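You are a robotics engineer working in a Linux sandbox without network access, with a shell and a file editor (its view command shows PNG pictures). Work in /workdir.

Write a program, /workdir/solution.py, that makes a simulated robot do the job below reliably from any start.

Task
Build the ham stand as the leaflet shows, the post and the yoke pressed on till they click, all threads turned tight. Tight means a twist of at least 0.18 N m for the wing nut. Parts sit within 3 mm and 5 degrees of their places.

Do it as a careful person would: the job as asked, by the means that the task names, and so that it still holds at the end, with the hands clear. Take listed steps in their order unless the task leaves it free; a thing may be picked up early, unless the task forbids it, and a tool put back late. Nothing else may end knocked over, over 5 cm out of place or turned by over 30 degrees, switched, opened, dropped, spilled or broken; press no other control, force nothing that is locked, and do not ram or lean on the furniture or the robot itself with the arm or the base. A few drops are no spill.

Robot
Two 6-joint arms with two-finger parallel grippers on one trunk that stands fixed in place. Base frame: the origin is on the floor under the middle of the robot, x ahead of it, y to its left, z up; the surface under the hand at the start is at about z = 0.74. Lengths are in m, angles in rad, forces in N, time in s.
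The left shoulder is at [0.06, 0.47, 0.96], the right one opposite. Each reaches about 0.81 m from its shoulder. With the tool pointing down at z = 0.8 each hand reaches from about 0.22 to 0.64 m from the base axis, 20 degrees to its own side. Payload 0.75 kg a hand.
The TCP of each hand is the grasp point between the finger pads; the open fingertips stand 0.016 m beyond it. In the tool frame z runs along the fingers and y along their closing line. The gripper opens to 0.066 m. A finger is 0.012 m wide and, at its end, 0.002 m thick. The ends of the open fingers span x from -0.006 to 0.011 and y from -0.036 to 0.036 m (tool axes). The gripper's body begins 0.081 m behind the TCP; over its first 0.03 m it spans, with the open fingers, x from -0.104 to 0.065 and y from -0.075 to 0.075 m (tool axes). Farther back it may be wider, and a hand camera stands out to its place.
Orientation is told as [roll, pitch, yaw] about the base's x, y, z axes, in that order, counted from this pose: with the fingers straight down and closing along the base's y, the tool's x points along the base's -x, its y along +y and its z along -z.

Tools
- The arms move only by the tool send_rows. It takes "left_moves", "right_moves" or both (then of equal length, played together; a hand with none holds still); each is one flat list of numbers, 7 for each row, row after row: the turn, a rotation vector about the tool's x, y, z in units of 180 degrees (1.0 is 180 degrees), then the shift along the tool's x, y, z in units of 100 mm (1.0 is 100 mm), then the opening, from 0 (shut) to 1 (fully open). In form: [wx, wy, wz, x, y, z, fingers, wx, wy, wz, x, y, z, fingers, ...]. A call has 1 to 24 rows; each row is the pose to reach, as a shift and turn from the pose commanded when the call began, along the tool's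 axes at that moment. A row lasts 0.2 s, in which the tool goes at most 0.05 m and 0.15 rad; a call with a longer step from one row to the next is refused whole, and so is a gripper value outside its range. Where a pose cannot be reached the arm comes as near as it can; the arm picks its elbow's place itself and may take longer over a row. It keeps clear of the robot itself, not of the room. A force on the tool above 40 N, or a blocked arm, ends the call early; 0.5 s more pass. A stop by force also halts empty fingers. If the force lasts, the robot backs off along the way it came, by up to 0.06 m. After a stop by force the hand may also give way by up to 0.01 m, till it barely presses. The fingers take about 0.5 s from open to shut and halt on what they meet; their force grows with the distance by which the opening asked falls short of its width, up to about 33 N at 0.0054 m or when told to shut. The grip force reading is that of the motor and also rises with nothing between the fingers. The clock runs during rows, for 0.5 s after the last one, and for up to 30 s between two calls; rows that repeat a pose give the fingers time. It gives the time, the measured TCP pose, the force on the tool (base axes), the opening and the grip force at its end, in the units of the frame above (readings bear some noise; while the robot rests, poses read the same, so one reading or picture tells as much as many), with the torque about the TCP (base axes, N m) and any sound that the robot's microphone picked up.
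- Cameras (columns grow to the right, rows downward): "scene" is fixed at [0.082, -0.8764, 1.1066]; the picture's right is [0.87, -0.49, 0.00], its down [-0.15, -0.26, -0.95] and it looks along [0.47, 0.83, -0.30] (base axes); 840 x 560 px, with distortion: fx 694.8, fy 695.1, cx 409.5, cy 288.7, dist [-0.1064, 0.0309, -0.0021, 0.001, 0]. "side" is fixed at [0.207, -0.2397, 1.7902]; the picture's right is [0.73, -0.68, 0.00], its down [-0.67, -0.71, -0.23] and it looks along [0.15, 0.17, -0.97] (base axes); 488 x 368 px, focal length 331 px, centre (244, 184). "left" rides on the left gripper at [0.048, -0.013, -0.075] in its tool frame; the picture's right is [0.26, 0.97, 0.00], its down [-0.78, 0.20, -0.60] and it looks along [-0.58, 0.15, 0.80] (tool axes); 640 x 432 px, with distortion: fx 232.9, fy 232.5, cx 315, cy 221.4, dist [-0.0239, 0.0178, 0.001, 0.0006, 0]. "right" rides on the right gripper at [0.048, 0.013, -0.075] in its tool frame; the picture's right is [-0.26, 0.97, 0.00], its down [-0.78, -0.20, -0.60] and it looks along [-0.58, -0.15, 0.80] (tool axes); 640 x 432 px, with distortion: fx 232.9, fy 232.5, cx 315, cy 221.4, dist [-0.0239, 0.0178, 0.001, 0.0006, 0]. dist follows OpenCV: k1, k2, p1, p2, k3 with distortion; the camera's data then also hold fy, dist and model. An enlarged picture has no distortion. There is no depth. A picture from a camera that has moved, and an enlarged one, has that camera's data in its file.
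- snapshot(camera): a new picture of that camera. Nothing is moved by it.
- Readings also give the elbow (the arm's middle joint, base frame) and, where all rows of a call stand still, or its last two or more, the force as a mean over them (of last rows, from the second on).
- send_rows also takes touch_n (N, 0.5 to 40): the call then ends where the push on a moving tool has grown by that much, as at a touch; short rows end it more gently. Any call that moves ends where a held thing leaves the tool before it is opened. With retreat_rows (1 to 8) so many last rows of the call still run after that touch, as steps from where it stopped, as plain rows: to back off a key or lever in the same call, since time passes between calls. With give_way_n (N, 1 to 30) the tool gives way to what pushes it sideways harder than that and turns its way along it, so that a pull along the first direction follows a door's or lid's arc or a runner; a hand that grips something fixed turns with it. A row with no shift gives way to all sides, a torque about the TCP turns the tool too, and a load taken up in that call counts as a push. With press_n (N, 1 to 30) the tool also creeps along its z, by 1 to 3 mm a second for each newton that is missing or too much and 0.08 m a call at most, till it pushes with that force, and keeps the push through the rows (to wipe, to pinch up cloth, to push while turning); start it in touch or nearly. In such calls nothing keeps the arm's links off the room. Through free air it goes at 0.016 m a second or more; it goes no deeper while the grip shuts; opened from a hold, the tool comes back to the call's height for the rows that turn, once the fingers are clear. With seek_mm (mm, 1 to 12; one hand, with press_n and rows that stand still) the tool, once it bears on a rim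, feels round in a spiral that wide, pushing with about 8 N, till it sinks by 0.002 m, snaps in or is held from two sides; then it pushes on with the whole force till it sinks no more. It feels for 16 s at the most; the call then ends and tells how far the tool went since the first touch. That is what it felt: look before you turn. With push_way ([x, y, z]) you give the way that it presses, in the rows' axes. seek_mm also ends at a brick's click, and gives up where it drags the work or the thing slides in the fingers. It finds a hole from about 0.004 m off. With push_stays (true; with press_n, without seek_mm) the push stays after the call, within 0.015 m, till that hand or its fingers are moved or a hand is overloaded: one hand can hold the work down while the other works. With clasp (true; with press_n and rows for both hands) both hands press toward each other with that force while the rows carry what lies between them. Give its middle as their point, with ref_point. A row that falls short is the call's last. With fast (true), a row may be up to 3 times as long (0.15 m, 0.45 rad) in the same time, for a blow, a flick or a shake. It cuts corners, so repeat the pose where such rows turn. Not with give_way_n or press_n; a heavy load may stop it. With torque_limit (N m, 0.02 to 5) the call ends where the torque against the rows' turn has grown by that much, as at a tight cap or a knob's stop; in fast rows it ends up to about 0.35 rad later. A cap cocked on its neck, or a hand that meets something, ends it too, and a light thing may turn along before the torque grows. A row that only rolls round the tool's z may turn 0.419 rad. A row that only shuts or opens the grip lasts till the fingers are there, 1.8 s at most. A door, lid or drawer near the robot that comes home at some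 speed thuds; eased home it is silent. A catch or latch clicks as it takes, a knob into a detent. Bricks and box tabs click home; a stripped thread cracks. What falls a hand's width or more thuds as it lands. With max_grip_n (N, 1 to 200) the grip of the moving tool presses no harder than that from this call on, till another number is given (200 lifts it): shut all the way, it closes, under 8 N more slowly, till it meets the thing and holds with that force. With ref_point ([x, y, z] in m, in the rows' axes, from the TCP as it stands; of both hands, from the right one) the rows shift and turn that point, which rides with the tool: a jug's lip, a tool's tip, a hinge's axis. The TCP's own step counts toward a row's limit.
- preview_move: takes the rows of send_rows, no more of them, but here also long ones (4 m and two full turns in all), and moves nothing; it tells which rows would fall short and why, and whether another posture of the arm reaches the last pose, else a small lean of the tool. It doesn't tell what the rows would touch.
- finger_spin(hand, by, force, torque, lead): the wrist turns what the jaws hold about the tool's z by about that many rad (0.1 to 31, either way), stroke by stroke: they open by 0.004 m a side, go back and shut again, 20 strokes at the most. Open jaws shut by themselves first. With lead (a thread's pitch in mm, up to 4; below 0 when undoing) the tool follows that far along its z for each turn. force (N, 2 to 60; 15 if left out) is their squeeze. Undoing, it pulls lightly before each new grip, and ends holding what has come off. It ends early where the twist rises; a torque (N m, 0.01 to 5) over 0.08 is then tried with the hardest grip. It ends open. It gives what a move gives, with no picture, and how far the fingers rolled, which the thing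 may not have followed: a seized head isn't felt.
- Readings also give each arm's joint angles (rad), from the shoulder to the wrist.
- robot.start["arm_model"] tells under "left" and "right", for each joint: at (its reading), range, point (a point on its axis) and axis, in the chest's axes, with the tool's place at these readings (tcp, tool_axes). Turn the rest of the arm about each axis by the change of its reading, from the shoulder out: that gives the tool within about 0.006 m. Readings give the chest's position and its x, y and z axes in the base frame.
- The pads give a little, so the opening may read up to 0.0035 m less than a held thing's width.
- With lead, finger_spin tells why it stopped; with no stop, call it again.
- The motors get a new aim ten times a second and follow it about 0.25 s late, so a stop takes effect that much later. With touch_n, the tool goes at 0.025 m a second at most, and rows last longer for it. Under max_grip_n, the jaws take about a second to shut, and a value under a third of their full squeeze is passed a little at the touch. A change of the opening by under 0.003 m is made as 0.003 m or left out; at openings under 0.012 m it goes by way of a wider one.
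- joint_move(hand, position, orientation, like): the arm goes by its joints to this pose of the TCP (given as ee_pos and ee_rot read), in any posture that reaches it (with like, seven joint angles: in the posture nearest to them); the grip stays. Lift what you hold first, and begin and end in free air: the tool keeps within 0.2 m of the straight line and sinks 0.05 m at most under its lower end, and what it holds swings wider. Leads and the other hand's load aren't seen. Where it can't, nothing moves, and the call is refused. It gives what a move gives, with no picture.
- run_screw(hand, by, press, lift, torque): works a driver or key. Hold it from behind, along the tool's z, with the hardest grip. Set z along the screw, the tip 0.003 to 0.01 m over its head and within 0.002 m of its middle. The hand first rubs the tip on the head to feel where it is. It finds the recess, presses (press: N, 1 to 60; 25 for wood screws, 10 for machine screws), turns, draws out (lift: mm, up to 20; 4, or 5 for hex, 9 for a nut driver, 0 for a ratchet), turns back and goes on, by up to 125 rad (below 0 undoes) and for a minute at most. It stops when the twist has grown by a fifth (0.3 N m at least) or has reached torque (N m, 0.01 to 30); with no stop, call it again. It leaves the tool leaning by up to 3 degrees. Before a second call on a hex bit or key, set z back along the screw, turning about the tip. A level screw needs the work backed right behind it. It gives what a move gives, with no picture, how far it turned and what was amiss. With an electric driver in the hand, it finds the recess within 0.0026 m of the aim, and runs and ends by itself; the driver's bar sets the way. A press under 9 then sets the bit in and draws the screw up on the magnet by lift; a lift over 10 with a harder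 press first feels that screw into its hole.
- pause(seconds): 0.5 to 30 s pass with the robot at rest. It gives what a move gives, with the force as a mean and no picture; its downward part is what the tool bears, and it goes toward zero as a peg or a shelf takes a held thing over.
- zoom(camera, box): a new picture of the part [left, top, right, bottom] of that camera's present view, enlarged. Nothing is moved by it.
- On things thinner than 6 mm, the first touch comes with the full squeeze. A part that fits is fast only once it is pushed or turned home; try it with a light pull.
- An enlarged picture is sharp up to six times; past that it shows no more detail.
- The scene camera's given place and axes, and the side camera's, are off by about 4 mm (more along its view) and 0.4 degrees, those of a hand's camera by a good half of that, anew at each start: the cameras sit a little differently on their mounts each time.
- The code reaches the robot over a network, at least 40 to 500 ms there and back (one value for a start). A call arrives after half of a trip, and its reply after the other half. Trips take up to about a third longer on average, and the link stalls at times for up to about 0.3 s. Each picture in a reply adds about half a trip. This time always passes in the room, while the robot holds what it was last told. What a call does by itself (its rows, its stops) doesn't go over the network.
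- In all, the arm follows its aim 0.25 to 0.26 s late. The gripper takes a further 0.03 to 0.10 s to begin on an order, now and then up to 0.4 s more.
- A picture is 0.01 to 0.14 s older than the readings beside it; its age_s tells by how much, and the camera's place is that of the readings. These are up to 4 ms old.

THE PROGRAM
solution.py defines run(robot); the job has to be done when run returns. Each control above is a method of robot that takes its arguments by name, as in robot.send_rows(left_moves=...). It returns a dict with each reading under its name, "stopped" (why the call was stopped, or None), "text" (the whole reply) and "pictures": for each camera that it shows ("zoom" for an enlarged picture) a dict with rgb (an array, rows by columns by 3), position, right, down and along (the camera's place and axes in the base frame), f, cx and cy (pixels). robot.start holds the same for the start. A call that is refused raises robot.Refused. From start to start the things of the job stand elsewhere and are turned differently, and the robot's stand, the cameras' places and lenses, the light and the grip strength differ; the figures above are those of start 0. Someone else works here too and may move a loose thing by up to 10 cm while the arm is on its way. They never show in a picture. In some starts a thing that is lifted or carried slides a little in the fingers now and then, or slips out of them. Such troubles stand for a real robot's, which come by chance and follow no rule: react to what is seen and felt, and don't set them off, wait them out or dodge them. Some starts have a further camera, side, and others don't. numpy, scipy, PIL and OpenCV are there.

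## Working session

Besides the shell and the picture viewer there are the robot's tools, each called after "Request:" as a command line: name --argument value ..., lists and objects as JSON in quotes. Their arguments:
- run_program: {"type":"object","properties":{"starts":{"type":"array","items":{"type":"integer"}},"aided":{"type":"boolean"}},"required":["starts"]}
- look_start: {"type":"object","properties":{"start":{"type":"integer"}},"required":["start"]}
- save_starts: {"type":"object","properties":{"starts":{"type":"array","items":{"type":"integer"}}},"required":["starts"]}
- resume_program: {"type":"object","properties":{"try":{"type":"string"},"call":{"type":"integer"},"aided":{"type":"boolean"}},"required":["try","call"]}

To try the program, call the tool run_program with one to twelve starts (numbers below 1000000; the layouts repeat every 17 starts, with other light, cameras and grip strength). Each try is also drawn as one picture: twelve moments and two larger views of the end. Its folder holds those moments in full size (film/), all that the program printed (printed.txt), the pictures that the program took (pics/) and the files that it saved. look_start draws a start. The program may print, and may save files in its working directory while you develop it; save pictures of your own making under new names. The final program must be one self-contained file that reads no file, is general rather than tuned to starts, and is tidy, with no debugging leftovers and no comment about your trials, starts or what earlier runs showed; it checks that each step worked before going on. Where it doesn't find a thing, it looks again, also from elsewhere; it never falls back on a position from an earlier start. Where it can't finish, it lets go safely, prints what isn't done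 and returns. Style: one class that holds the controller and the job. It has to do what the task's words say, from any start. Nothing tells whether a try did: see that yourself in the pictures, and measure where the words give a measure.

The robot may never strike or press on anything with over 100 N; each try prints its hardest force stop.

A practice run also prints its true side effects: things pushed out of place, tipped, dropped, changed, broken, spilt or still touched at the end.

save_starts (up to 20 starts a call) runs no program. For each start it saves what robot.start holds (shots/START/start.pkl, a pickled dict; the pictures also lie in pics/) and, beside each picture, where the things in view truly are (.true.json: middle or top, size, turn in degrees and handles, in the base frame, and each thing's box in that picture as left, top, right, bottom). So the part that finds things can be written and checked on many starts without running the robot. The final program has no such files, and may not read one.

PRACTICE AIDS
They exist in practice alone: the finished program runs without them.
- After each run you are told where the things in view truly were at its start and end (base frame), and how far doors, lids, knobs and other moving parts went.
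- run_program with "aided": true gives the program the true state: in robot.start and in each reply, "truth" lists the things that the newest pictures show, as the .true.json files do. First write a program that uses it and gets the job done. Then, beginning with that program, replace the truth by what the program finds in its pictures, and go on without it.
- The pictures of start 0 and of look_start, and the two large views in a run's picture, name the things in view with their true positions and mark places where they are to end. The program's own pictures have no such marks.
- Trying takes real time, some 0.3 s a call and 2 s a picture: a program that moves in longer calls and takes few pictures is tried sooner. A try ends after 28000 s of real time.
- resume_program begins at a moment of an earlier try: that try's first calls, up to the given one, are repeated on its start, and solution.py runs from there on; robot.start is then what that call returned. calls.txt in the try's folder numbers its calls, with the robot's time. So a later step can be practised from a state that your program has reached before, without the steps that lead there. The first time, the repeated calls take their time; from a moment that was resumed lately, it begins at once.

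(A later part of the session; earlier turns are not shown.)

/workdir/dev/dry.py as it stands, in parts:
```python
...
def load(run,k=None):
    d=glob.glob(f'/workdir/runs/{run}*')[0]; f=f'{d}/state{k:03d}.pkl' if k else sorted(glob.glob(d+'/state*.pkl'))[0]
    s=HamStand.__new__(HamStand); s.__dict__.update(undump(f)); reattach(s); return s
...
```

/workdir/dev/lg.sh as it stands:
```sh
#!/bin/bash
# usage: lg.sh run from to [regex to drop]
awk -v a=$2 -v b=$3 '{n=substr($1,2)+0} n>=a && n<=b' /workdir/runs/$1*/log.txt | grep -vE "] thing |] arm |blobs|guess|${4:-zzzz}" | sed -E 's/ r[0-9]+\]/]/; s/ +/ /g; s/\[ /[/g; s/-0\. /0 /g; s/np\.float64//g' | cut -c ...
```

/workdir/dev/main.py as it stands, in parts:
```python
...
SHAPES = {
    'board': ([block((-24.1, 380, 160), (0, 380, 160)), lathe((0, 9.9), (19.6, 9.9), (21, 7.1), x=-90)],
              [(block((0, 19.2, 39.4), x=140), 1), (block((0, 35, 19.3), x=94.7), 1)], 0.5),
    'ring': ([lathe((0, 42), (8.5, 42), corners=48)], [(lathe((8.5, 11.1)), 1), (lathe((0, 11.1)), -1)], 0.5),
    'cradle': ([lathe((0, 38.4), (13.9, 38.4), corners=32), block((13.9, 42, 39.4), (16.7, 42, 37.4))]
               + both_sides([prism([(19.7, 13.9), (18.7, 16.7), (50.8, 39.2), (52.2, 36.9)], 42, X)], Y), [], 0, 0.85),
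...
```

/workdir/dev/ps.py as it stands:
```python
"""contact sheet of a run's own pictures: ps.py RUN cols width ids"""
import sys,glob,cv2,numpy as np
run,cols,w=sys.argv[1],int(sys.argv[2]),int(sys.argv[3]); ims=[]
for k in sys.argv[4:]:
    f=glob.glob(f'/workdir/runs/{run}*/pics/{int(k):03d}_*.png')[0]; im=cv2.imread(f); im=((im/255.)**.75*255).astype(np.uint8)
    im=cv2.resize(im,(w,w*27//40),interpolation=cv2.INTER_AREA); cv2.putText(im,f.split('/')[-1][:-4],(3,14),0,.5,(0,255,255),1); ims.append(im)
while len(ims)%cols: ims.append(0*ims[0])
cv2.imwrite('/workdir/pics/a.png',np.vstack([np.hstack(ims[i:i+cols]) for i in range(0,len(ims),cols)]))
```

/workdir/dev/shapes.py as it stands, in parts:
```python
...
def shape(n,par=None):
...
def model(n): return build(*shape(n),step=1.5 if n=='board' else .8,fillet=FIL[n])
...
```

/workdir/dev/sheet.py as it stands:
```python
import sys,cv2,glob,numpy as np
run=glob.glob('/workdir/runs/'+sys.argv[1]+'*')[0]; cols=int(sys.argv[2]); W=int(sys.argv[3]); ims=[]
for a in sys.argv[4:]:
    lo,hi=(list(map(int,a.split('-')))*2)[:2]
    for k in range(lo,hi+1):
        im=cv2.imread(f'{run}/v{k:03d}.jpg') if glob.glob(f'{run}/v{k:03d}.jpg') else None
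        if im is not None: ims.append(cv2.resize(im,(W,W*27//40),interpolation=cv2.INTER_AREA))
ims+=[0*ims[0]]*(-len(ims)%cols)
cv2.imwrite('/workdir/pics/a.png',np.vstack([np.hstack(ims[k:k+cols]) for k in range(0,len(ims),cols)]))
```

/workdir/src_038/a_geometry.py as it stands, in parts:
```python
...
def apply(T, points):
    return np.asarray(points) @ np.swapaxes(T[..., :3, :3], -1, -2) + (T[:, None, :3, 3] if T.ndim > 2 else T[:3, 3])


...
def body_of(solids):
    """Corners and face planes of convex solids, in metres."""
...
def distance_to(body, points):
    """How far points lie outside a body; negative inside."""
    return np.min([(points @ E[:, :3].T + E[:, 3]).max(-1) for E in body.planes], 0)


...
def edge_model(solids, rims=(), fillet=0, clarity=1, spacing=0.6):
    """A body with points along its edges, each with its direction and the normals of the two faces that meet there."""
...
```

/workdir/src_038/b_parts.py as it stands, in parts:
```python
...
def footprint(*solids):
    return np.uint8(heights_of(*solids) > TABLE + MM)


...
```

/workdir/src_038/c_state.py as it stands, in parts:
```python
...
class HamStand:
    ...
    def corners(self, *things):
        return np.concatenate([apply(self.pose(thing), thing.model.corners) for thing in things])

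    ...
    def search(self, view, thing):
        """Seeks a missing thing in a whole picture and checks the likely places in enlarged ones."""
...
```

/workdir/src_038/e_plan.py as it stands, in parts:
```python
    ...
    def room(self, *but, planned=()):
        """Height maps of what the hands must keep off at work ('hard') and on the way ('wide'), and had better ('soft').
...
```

View /workdir/pics/a.png

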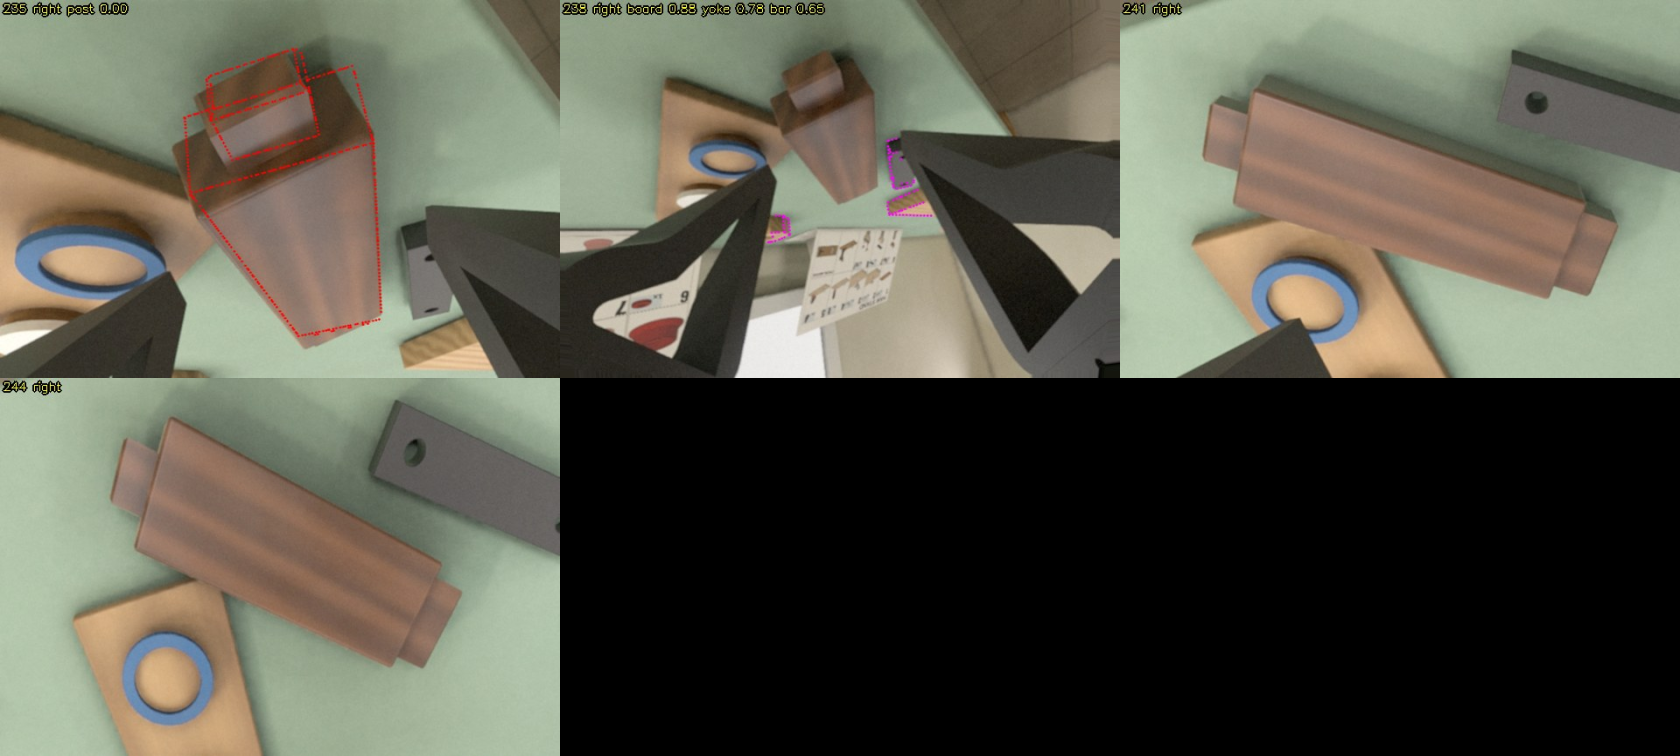

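```bash
cd /workdir; dev/lg.sh 039_start177 108 146 "follow|trim" 150; cat > dev/y4.py <<'EOF'
from dry import *
s=load(sys.argv[1],int(sys.argv[2])); r=s.room()
im=np.dstack([255-r.taken*120]*3).astype(np.uint8); im[r.heights>TABLE+MM]=(40,90,160)
for a in s.__dict__.get('args',()):
    if hasattr(a,'goal'): im[footprint(apply(a.goal,a.thing.model.corners))>0,1]=255
cv2.imwrite('/workdir/pics/b.png',cv2.resize(im[::-1,::-1],None,fx=1.5,fy=1.5,interpolation=0))
EOF
cd dev; python3 y4.py 039_start177 134; python3 sheet.py 039_start177 3 500 137 138 144; python3 -c "
import cv2,numpy as np
a=cv2.imread('/workdir/pics/a.png');b=cv2.imread('/workdir/pics/b.png');b=np.pad(b,((0,0),(0,a.shape[1]-b.shape[1]),(0,0)));cv2.imwrite('/workdir/pics/a.png',np.vstack([a,b]))"
```

```text
[109 213s] v109 right board 0.90 n 267 d [-0.5 0.2 -0.3 0 -0.1 0.1] m2 2 
[110 215s] set_fingers left ask 0.0 gap 9.6 F 33.1
[111 216s] set_fingers right ask 0.0 gap 40.4 F 33.1
[112 216s] !! send_rows stopped in row 11 (left hand): the held thing left the tool; the commanded pose is now the measured one {'stopped in row 11 (l
[115 223s] set_fingers left ask 31.9 gap 31.9 F 0.0
[119 228s] set_fingers right ask 52.5 gap 52.4 F 0.1
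[120 231s] > pick post right g45 seat 0 goal [0.44 -0.41 0.75] lean 20
[125 250s] v125 right post 0.90 n 282 d [0.1 0.1 -0.1 0. 0 0.1] m2 0 
[127 253s] v127 right post 0.87 n 289 d [-0.3 -0.3 -0.4 -0.1 0. -0.1] m2 1 
[129 255s] v129 right post 0.86 n 286 d [-0.1 0.5 0.1 0 0 0.1] m2 2 
[131 258s] v131 right post 0.86 n 296 d [0 0.1 0 0 0 0. ] m2 1 
[132 259s] set_fingers right ask 0.0 gap 49.3 F 32.7
[134 262s] v134 right post 0.83 n 293 d [-0.6 0.5 -0.2 -0.2 -0.2 -0.7] m2 2 
[134 262s] > set_down post
[137 269s] v137 right post 0.74 n 291 d [0.1 0. 0 0 0.1 0. ] m2 0 
[138 269s] v138 right board 0.85 n 61 d [7.3 -0.9 0.7 0. -0.1 -0.6] m2 3 
[138 269s] v138 right bar 0.45 0.55 n 31 d [-2.3 1.3 0 0. 0. 3.2] m2 2 MOVED
[142 277s] set_fingers right ask 62.0 gap 62.4 F 0.1
[144 279s] v144 right post 0.71 n 281 d [-3.8 1.7 1. -0.1 0. 0.7] m2 6 
[144 279s] > slide [0.56 -0.23 0.77] -> [0.42 -0.2 0.77]
import 0.7633566856384277 {'ring': 10, 'cradle': 36, 'post': 85, 'brace': 165, 'yoke': 66, 'bar': 68, 'nut': 47} [240, 59]
```

View /workdir/pics/a.png

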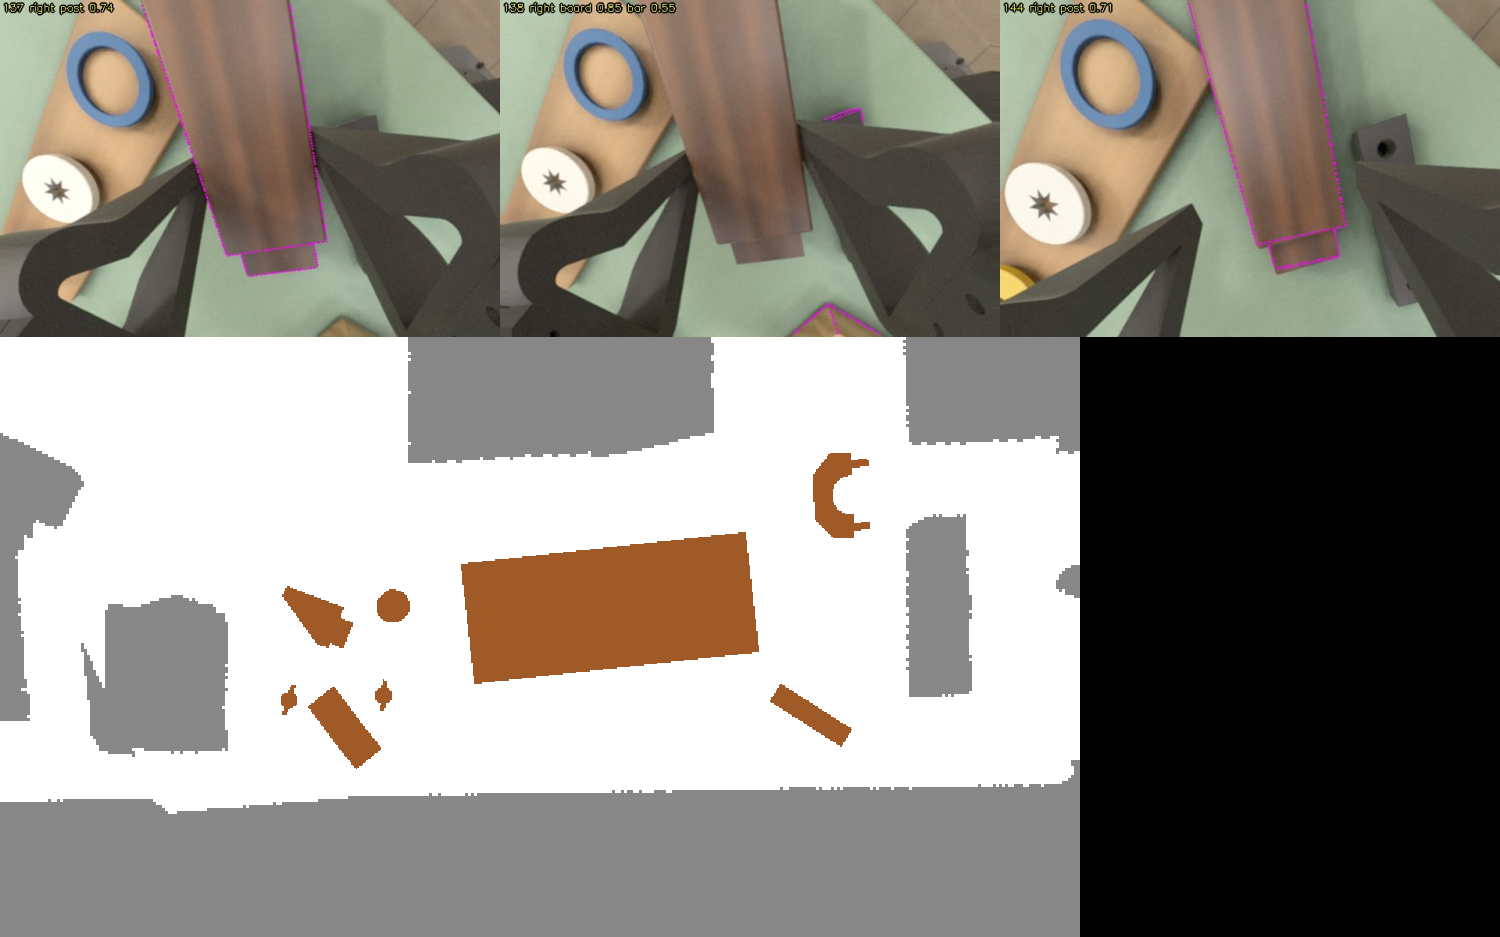

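```bash
cd /workdir; cat > dev/y5.py <<'EOF'
import re,glob,sys
for f in sorted(sum((glob.glob(f'/workdir/runs/{r}*/log.txt') for r in sys.argv[1:]),[])):
    L=open(f).read().split('\n'); last=''; out=[]
    for l in L:
        m=re.search(r'\] > (\w+) ?(\w*)',l)
        if m and m.group(1)!='find': last=m.group(2) if m.group(1)!='slide' else 'board'
        if 'TROUBLE' in l:
            fn=re.findall(r"\('(\w+)', \d+\)",l); msg=l.split('TROUBLE ')[1].split(' [(')[0]
            msg='SLIP' if 'left the tool' in msg or 'slipped' in msg else 'FORCE' if 'force' in msg else msg.replace('the ','').replace('is not where it was','gone').replace('is nowhere to be seen','LOST')[:28]
            o='%s:%s(%s %s)'%(l[1:].split()[0],msg,last if msg in('SLIP','FORCE') else '','>'.join(x for x in fn[2:] if x not in('carry','follow','confirm','park','glide','play')))
            if not out or out[-1].split(':')[1]!=o.split(':')[1]: out.append(o)
    if out: print(f.split('/')[-2].replace('start',''),' '.join(out).replace('( pick>reach)','').replace('( )',''))
EOF
python3 dev/y5.py 028 029 030 037 039
```

```text
028_119 163:ring does not go on( insert>engage)
028_120 104:ring gone 165:there is no way to move nut
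028_122 61:brace gone 105:SLIP(board slide)
028_123 152:post gone 189:brace gone 248:yoke gone
028_126 90:SLIP(brace set_down>travel) 135:SLIP(board slide) 391:yoke gone
028_128 213:post gone 227:fingers missed post( pick)
028_129 118:yoke LOST
028_130 308:yoke gone
028_132 60:cradle gone 314:brace does not go on( insert>engage)
028_133 38:post gone 153:there is no way to move post
028_134 191:post gone( press_home>reach)
029_134 287:yoke gone 380:nut gone 515:FORCE(nut pick>reach>travel) 519:nut gone 526:there is no way to move nut
030_136 176:ring does not go on( insert>engage) 241:fingers missed cradle( pick) 364:FORCE(brace pick>reach>travel)
030_137 111:ring gone
030_138 58:bar gone
030_139 83:yoke gone 125:SLIP(board slide) 446:nut gone
030_140 62:brace gone 175:cradle sticks on way( insert>sink)
030_142 90:yoke gone 200:cradle gone
030_144 80:yoke gone 167:a push was stopped( insert>sink>bear_down>push) 175:FORCE(ring insert>engage) 179:FORCE(ring insert>engage>travel)
030_145 180:board gone( slide>reach)
030_146 98:yoke gone 391:SLIP(bar insert>engage>travel) 444:bar LOST
030_148 58:yoke gone 223:ring does not go on( insert>engage) 310:brace gone
030_150 366:nut gone
030_151 276:yoke gone
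037_153 259:SLIP(brace set_down>travel)
037_154 114:ring gone
037_156 118:SLIP(board slide) 326:SLIP(yoke insert>engage>travel) 382:yoke LOST
037_157 59:brace gone
037_158 108:ring gone 282:yoke gone
037_160 307:yoke gone
037_161 81:yoke gone
037_163 85:yoke gone 301:brace gone
039_169 39:post gone 351:nut gone 546:nut does not get tight( tighten) 702:nut does not show on its stu( tighten) 709:there is no way to move nut
039_171 59:yoke gone 122:ring gone
039_173 114:SLIP(board slide) 187:cradle gone
039_174 210:SLIP(brace pick>lift)
039_176 52:post gone 319:brace gone 388:brace LOST
039_177 112:SLIP(board slide) 235:post gone 285:post LOST
039_178 81:yoke gone
039_179 293:yoke gone
039_180 38:post gone 88:yoke gone 243:SLIP(post pick>lift)
039_181 280:yoke gone 353:nut gone
039_182 40:brace gone
```

```bash
cd /workdir/dev; cat > y6.py <<'EOF'
from wrap import *
# stable resting faces of each part, from its hull and centre of mass
rng=np.random.default_rng(0)
for kind in ['ring','cradle','post','brace','yoke','bar','nut']:
    b=body_of(SHAPES[kind][0]); P=rng.uniform(b.corners.min(0),b.corners.max(0),(200000,3)); P=P[distance_to(b,P)<0]
    if kind=='nut': P=P[(norm(P[:,:2],axis=1)>0.0045)]
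    com=P.mean(0); H=ConvexHull(b.corners); E=np.unique(H.equations.round(4)+0.,axis=0); out=[]
    for e in E:
        h=-(e[:3]@com+e[3]); foot=com+h*e[:3]; on=b.corners[abs(b.corners@e[:3]+e[3])<5e-5]
        u=np.cross(e[:3],[.3,.5,.8]); u/=norm(u); B=np.array([u,np.cross(e[:3],u)])
        try: m=-(ConvexHull((on-foot)@B.T).equations[:,2]).max()
        except Exception: continue
        if m>0 and np.degrees(np.arctan2(m,h))>4: out.append('%s h%.0f tip%.0f'%(e[:3].round(2),h*1e3,np.degrees(np.arctan2(m,h))))
    print(kind,'com',(com*1e3).round(1),'r %.0f'%(b.radius*1e3),len(edge_model(*SHAPES[kind]).points),' | '.join(out))
EOF
python3 y6.py | sed -E 's/ +/ /g'; python3 ps.py 038_start174 3 500 $(ls ../runs/038_start174/pics/*.png | xargs -n1 basename | cut -c1-3 | awk '$1>=556' | head -9); awk '$1>=515 && $1<=545 {printf "%s %s %s | ", $1,$2,$4}' ../runs/038_start174/calls.txt
```

```text
ring com [ 0. -0. 4.3] r 21 1152 [ 0. 0. -1.] h4 tip78 | [0. 0. 1.] h4 tip79
cradle com [-0. -0.1 14.4] r 59 2754 [-0.99 0. -0.13] h21 tip6 | [ 0. 0. -1.] h14 tip53 | [0. 0. 1.] h25 tip40 | [ 0.99 0. -0.13] h21 tip6
post com [ 0. -0. 66.9] r 89 2580 [-1. 0. 0.] h14 tip61 | [ 0. -1. 0.] h25 tip29 | [ 0. 0. -1.] h86 tip5 | [0. 1. 0.] h25 tip29 | [1. 0. 0.] h14 tip61
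brace com [ 4.7 0. 24.7] r 58 1360 [-0.84 0. 0.54] h22 tip22 | [ 0. -1. 0.] h9 tip68 | [ 0. 0. -1.] h44 tip10 | [0. 1. 0.] h9 tip68 | [1. 0. 0.] h23 tip21
yoke com [ 0. 0. 24.3] r 60 3716 [-1. 0. 0.] h16 tip57 | [ 0. 0. -1.] h24 tip33 | [1. 0. 0.] h16 tip57
bar com [-0. 0. 7.] r 58 1200 [-1. 0. 0.] h13 tip28 | [ 0. -1. 0.] h56 tip7 | [ 0. 0. -1.] h7 tip62 | [0. 0. 1.] h7 tip62 | [0. 1. 0.] h56 tip7 | [1. 0. 0.] h13 tip28
nut com [-0. 0. 8.5] r 22 1160 [-0.29 -0.96 0. ] h10 tip6 | [-0.29 0.96 0. ] h10 tip6 | [-0.1 -1. 0. ] h10 tip6 | [-0.1 1. 0. ] h10 tip6 | [ 0. -0.8 0.59] h10 tip14 | [ 0. 0. -1.] h9 tip49 | [0. 0. 1.] h14 tip8 | [0. 0.8 0.59] h10 tip14 | [ 0.1 -1. 0. ] h10 tip6 | [0.1 1. 0. ] h10 tip6 | [ 0.29 -0.96 0. ] h10 tip6 | [0.29 0.96 0. ] h10 tip6
515 1009.2 zoom | 516 1015.1 send_rows | 517 1018.0 send_rows | 518 1018.2 zoom | 519 1018.6 zoom | 520 1019.2 zoom | 521 1021.9 send_rows | 522 1022.1 zoom | 523 1024.4 send_rows | 524 1024.6 zoom | 525 1027.1 send_rows | 526 1029.2 send_rows | 527 1030.1 joint_move | 528 1031.1 joint_move | 529 1032.2 send_rows | 530 1033.5 send_rows | 531 1036.1 send_rows | 532 1036.3 snapshot | 533 1036.9 zoom | 534 1043.4 send_rows | 535 1044.6 send_rows | 536 1044.8 snapshot | 537 1049.8 send_rows | 538 1054.9 send_rows | 539 1055.1 snapshot | 540 1055.9 zoom | 541 1061.8 send_rows | 542 1065.3 send_rows | 543 1065.5 snapshot | 544 1066.1 zoom | 545 1069.7 send_rows | 
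```

View /workdir/pics/a.png

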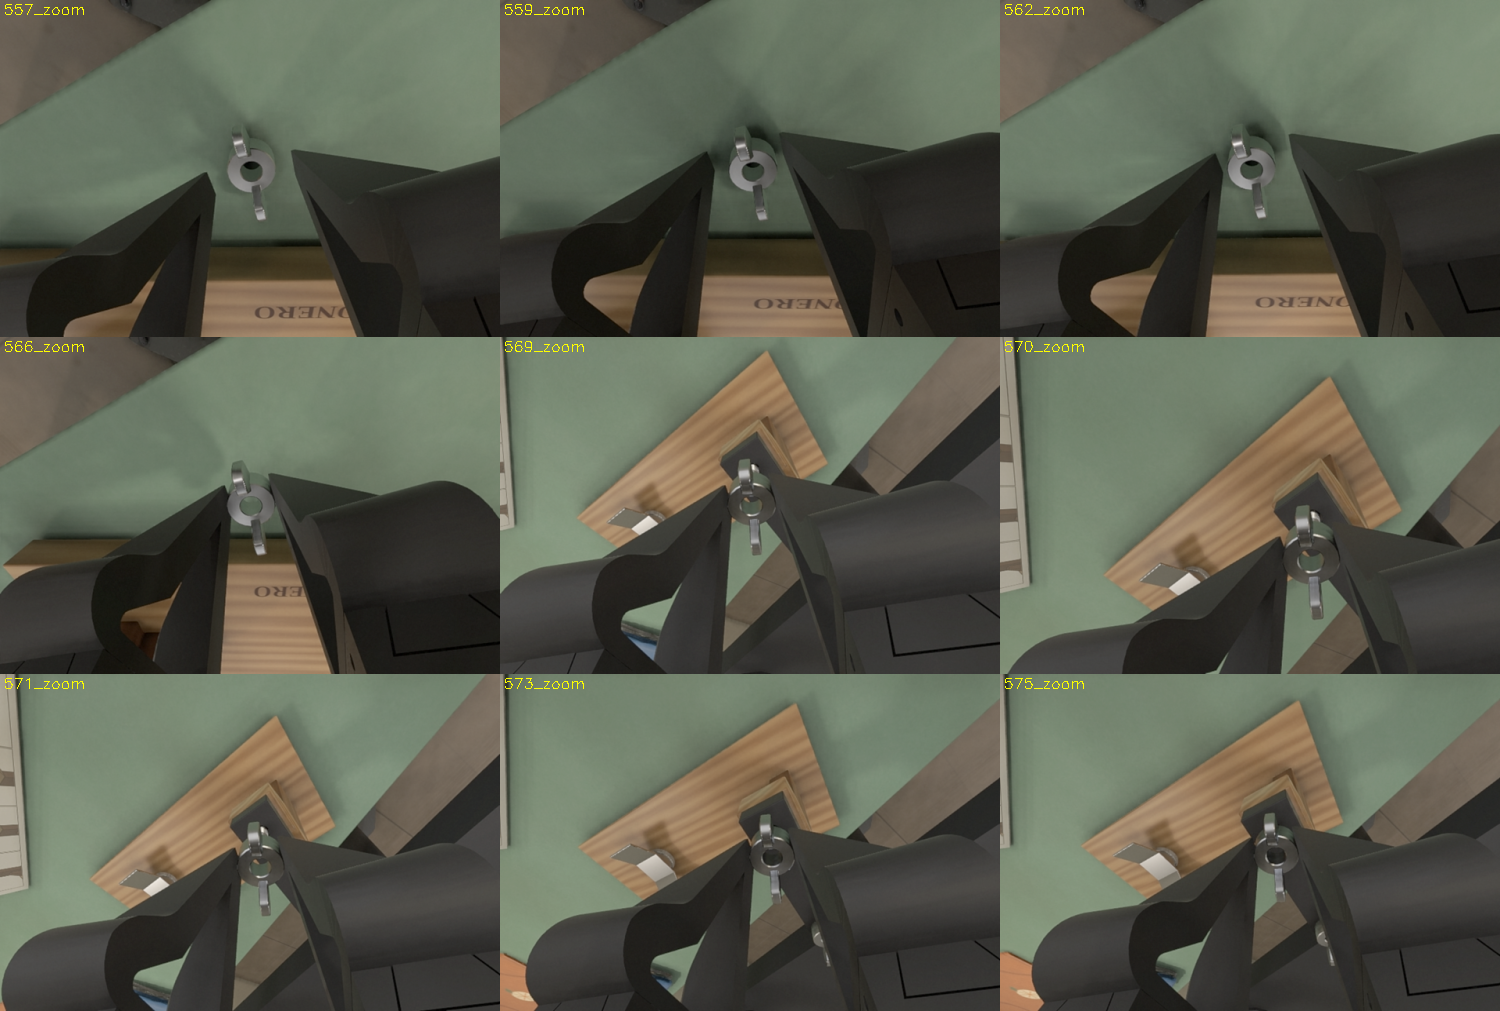

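```bash
cd /workdir/dev; ls ../runs/038_start174/pics/5[6-9]*.png | xargs -n1 basename | tr '\n' ' '; python3 ps.py 038_start174 2 800 571 573 575 $(ls ../runs/038_start174/pics/*.png | xargs -n1 basename | cut -c1-3 | awk '$1>=576' | head -3)
```

```text
562_zoom.png 566_zoom.png 569_zoom.png 570_zoom.png 571_zoom.png 573_zoom.png 575_zoom.png 583_right.png 584_zoom.png 587_right.png 591_left.png 592_zoom.png 595_right.png 596_zoom.png 598_right.png 599_zoom.png 
```

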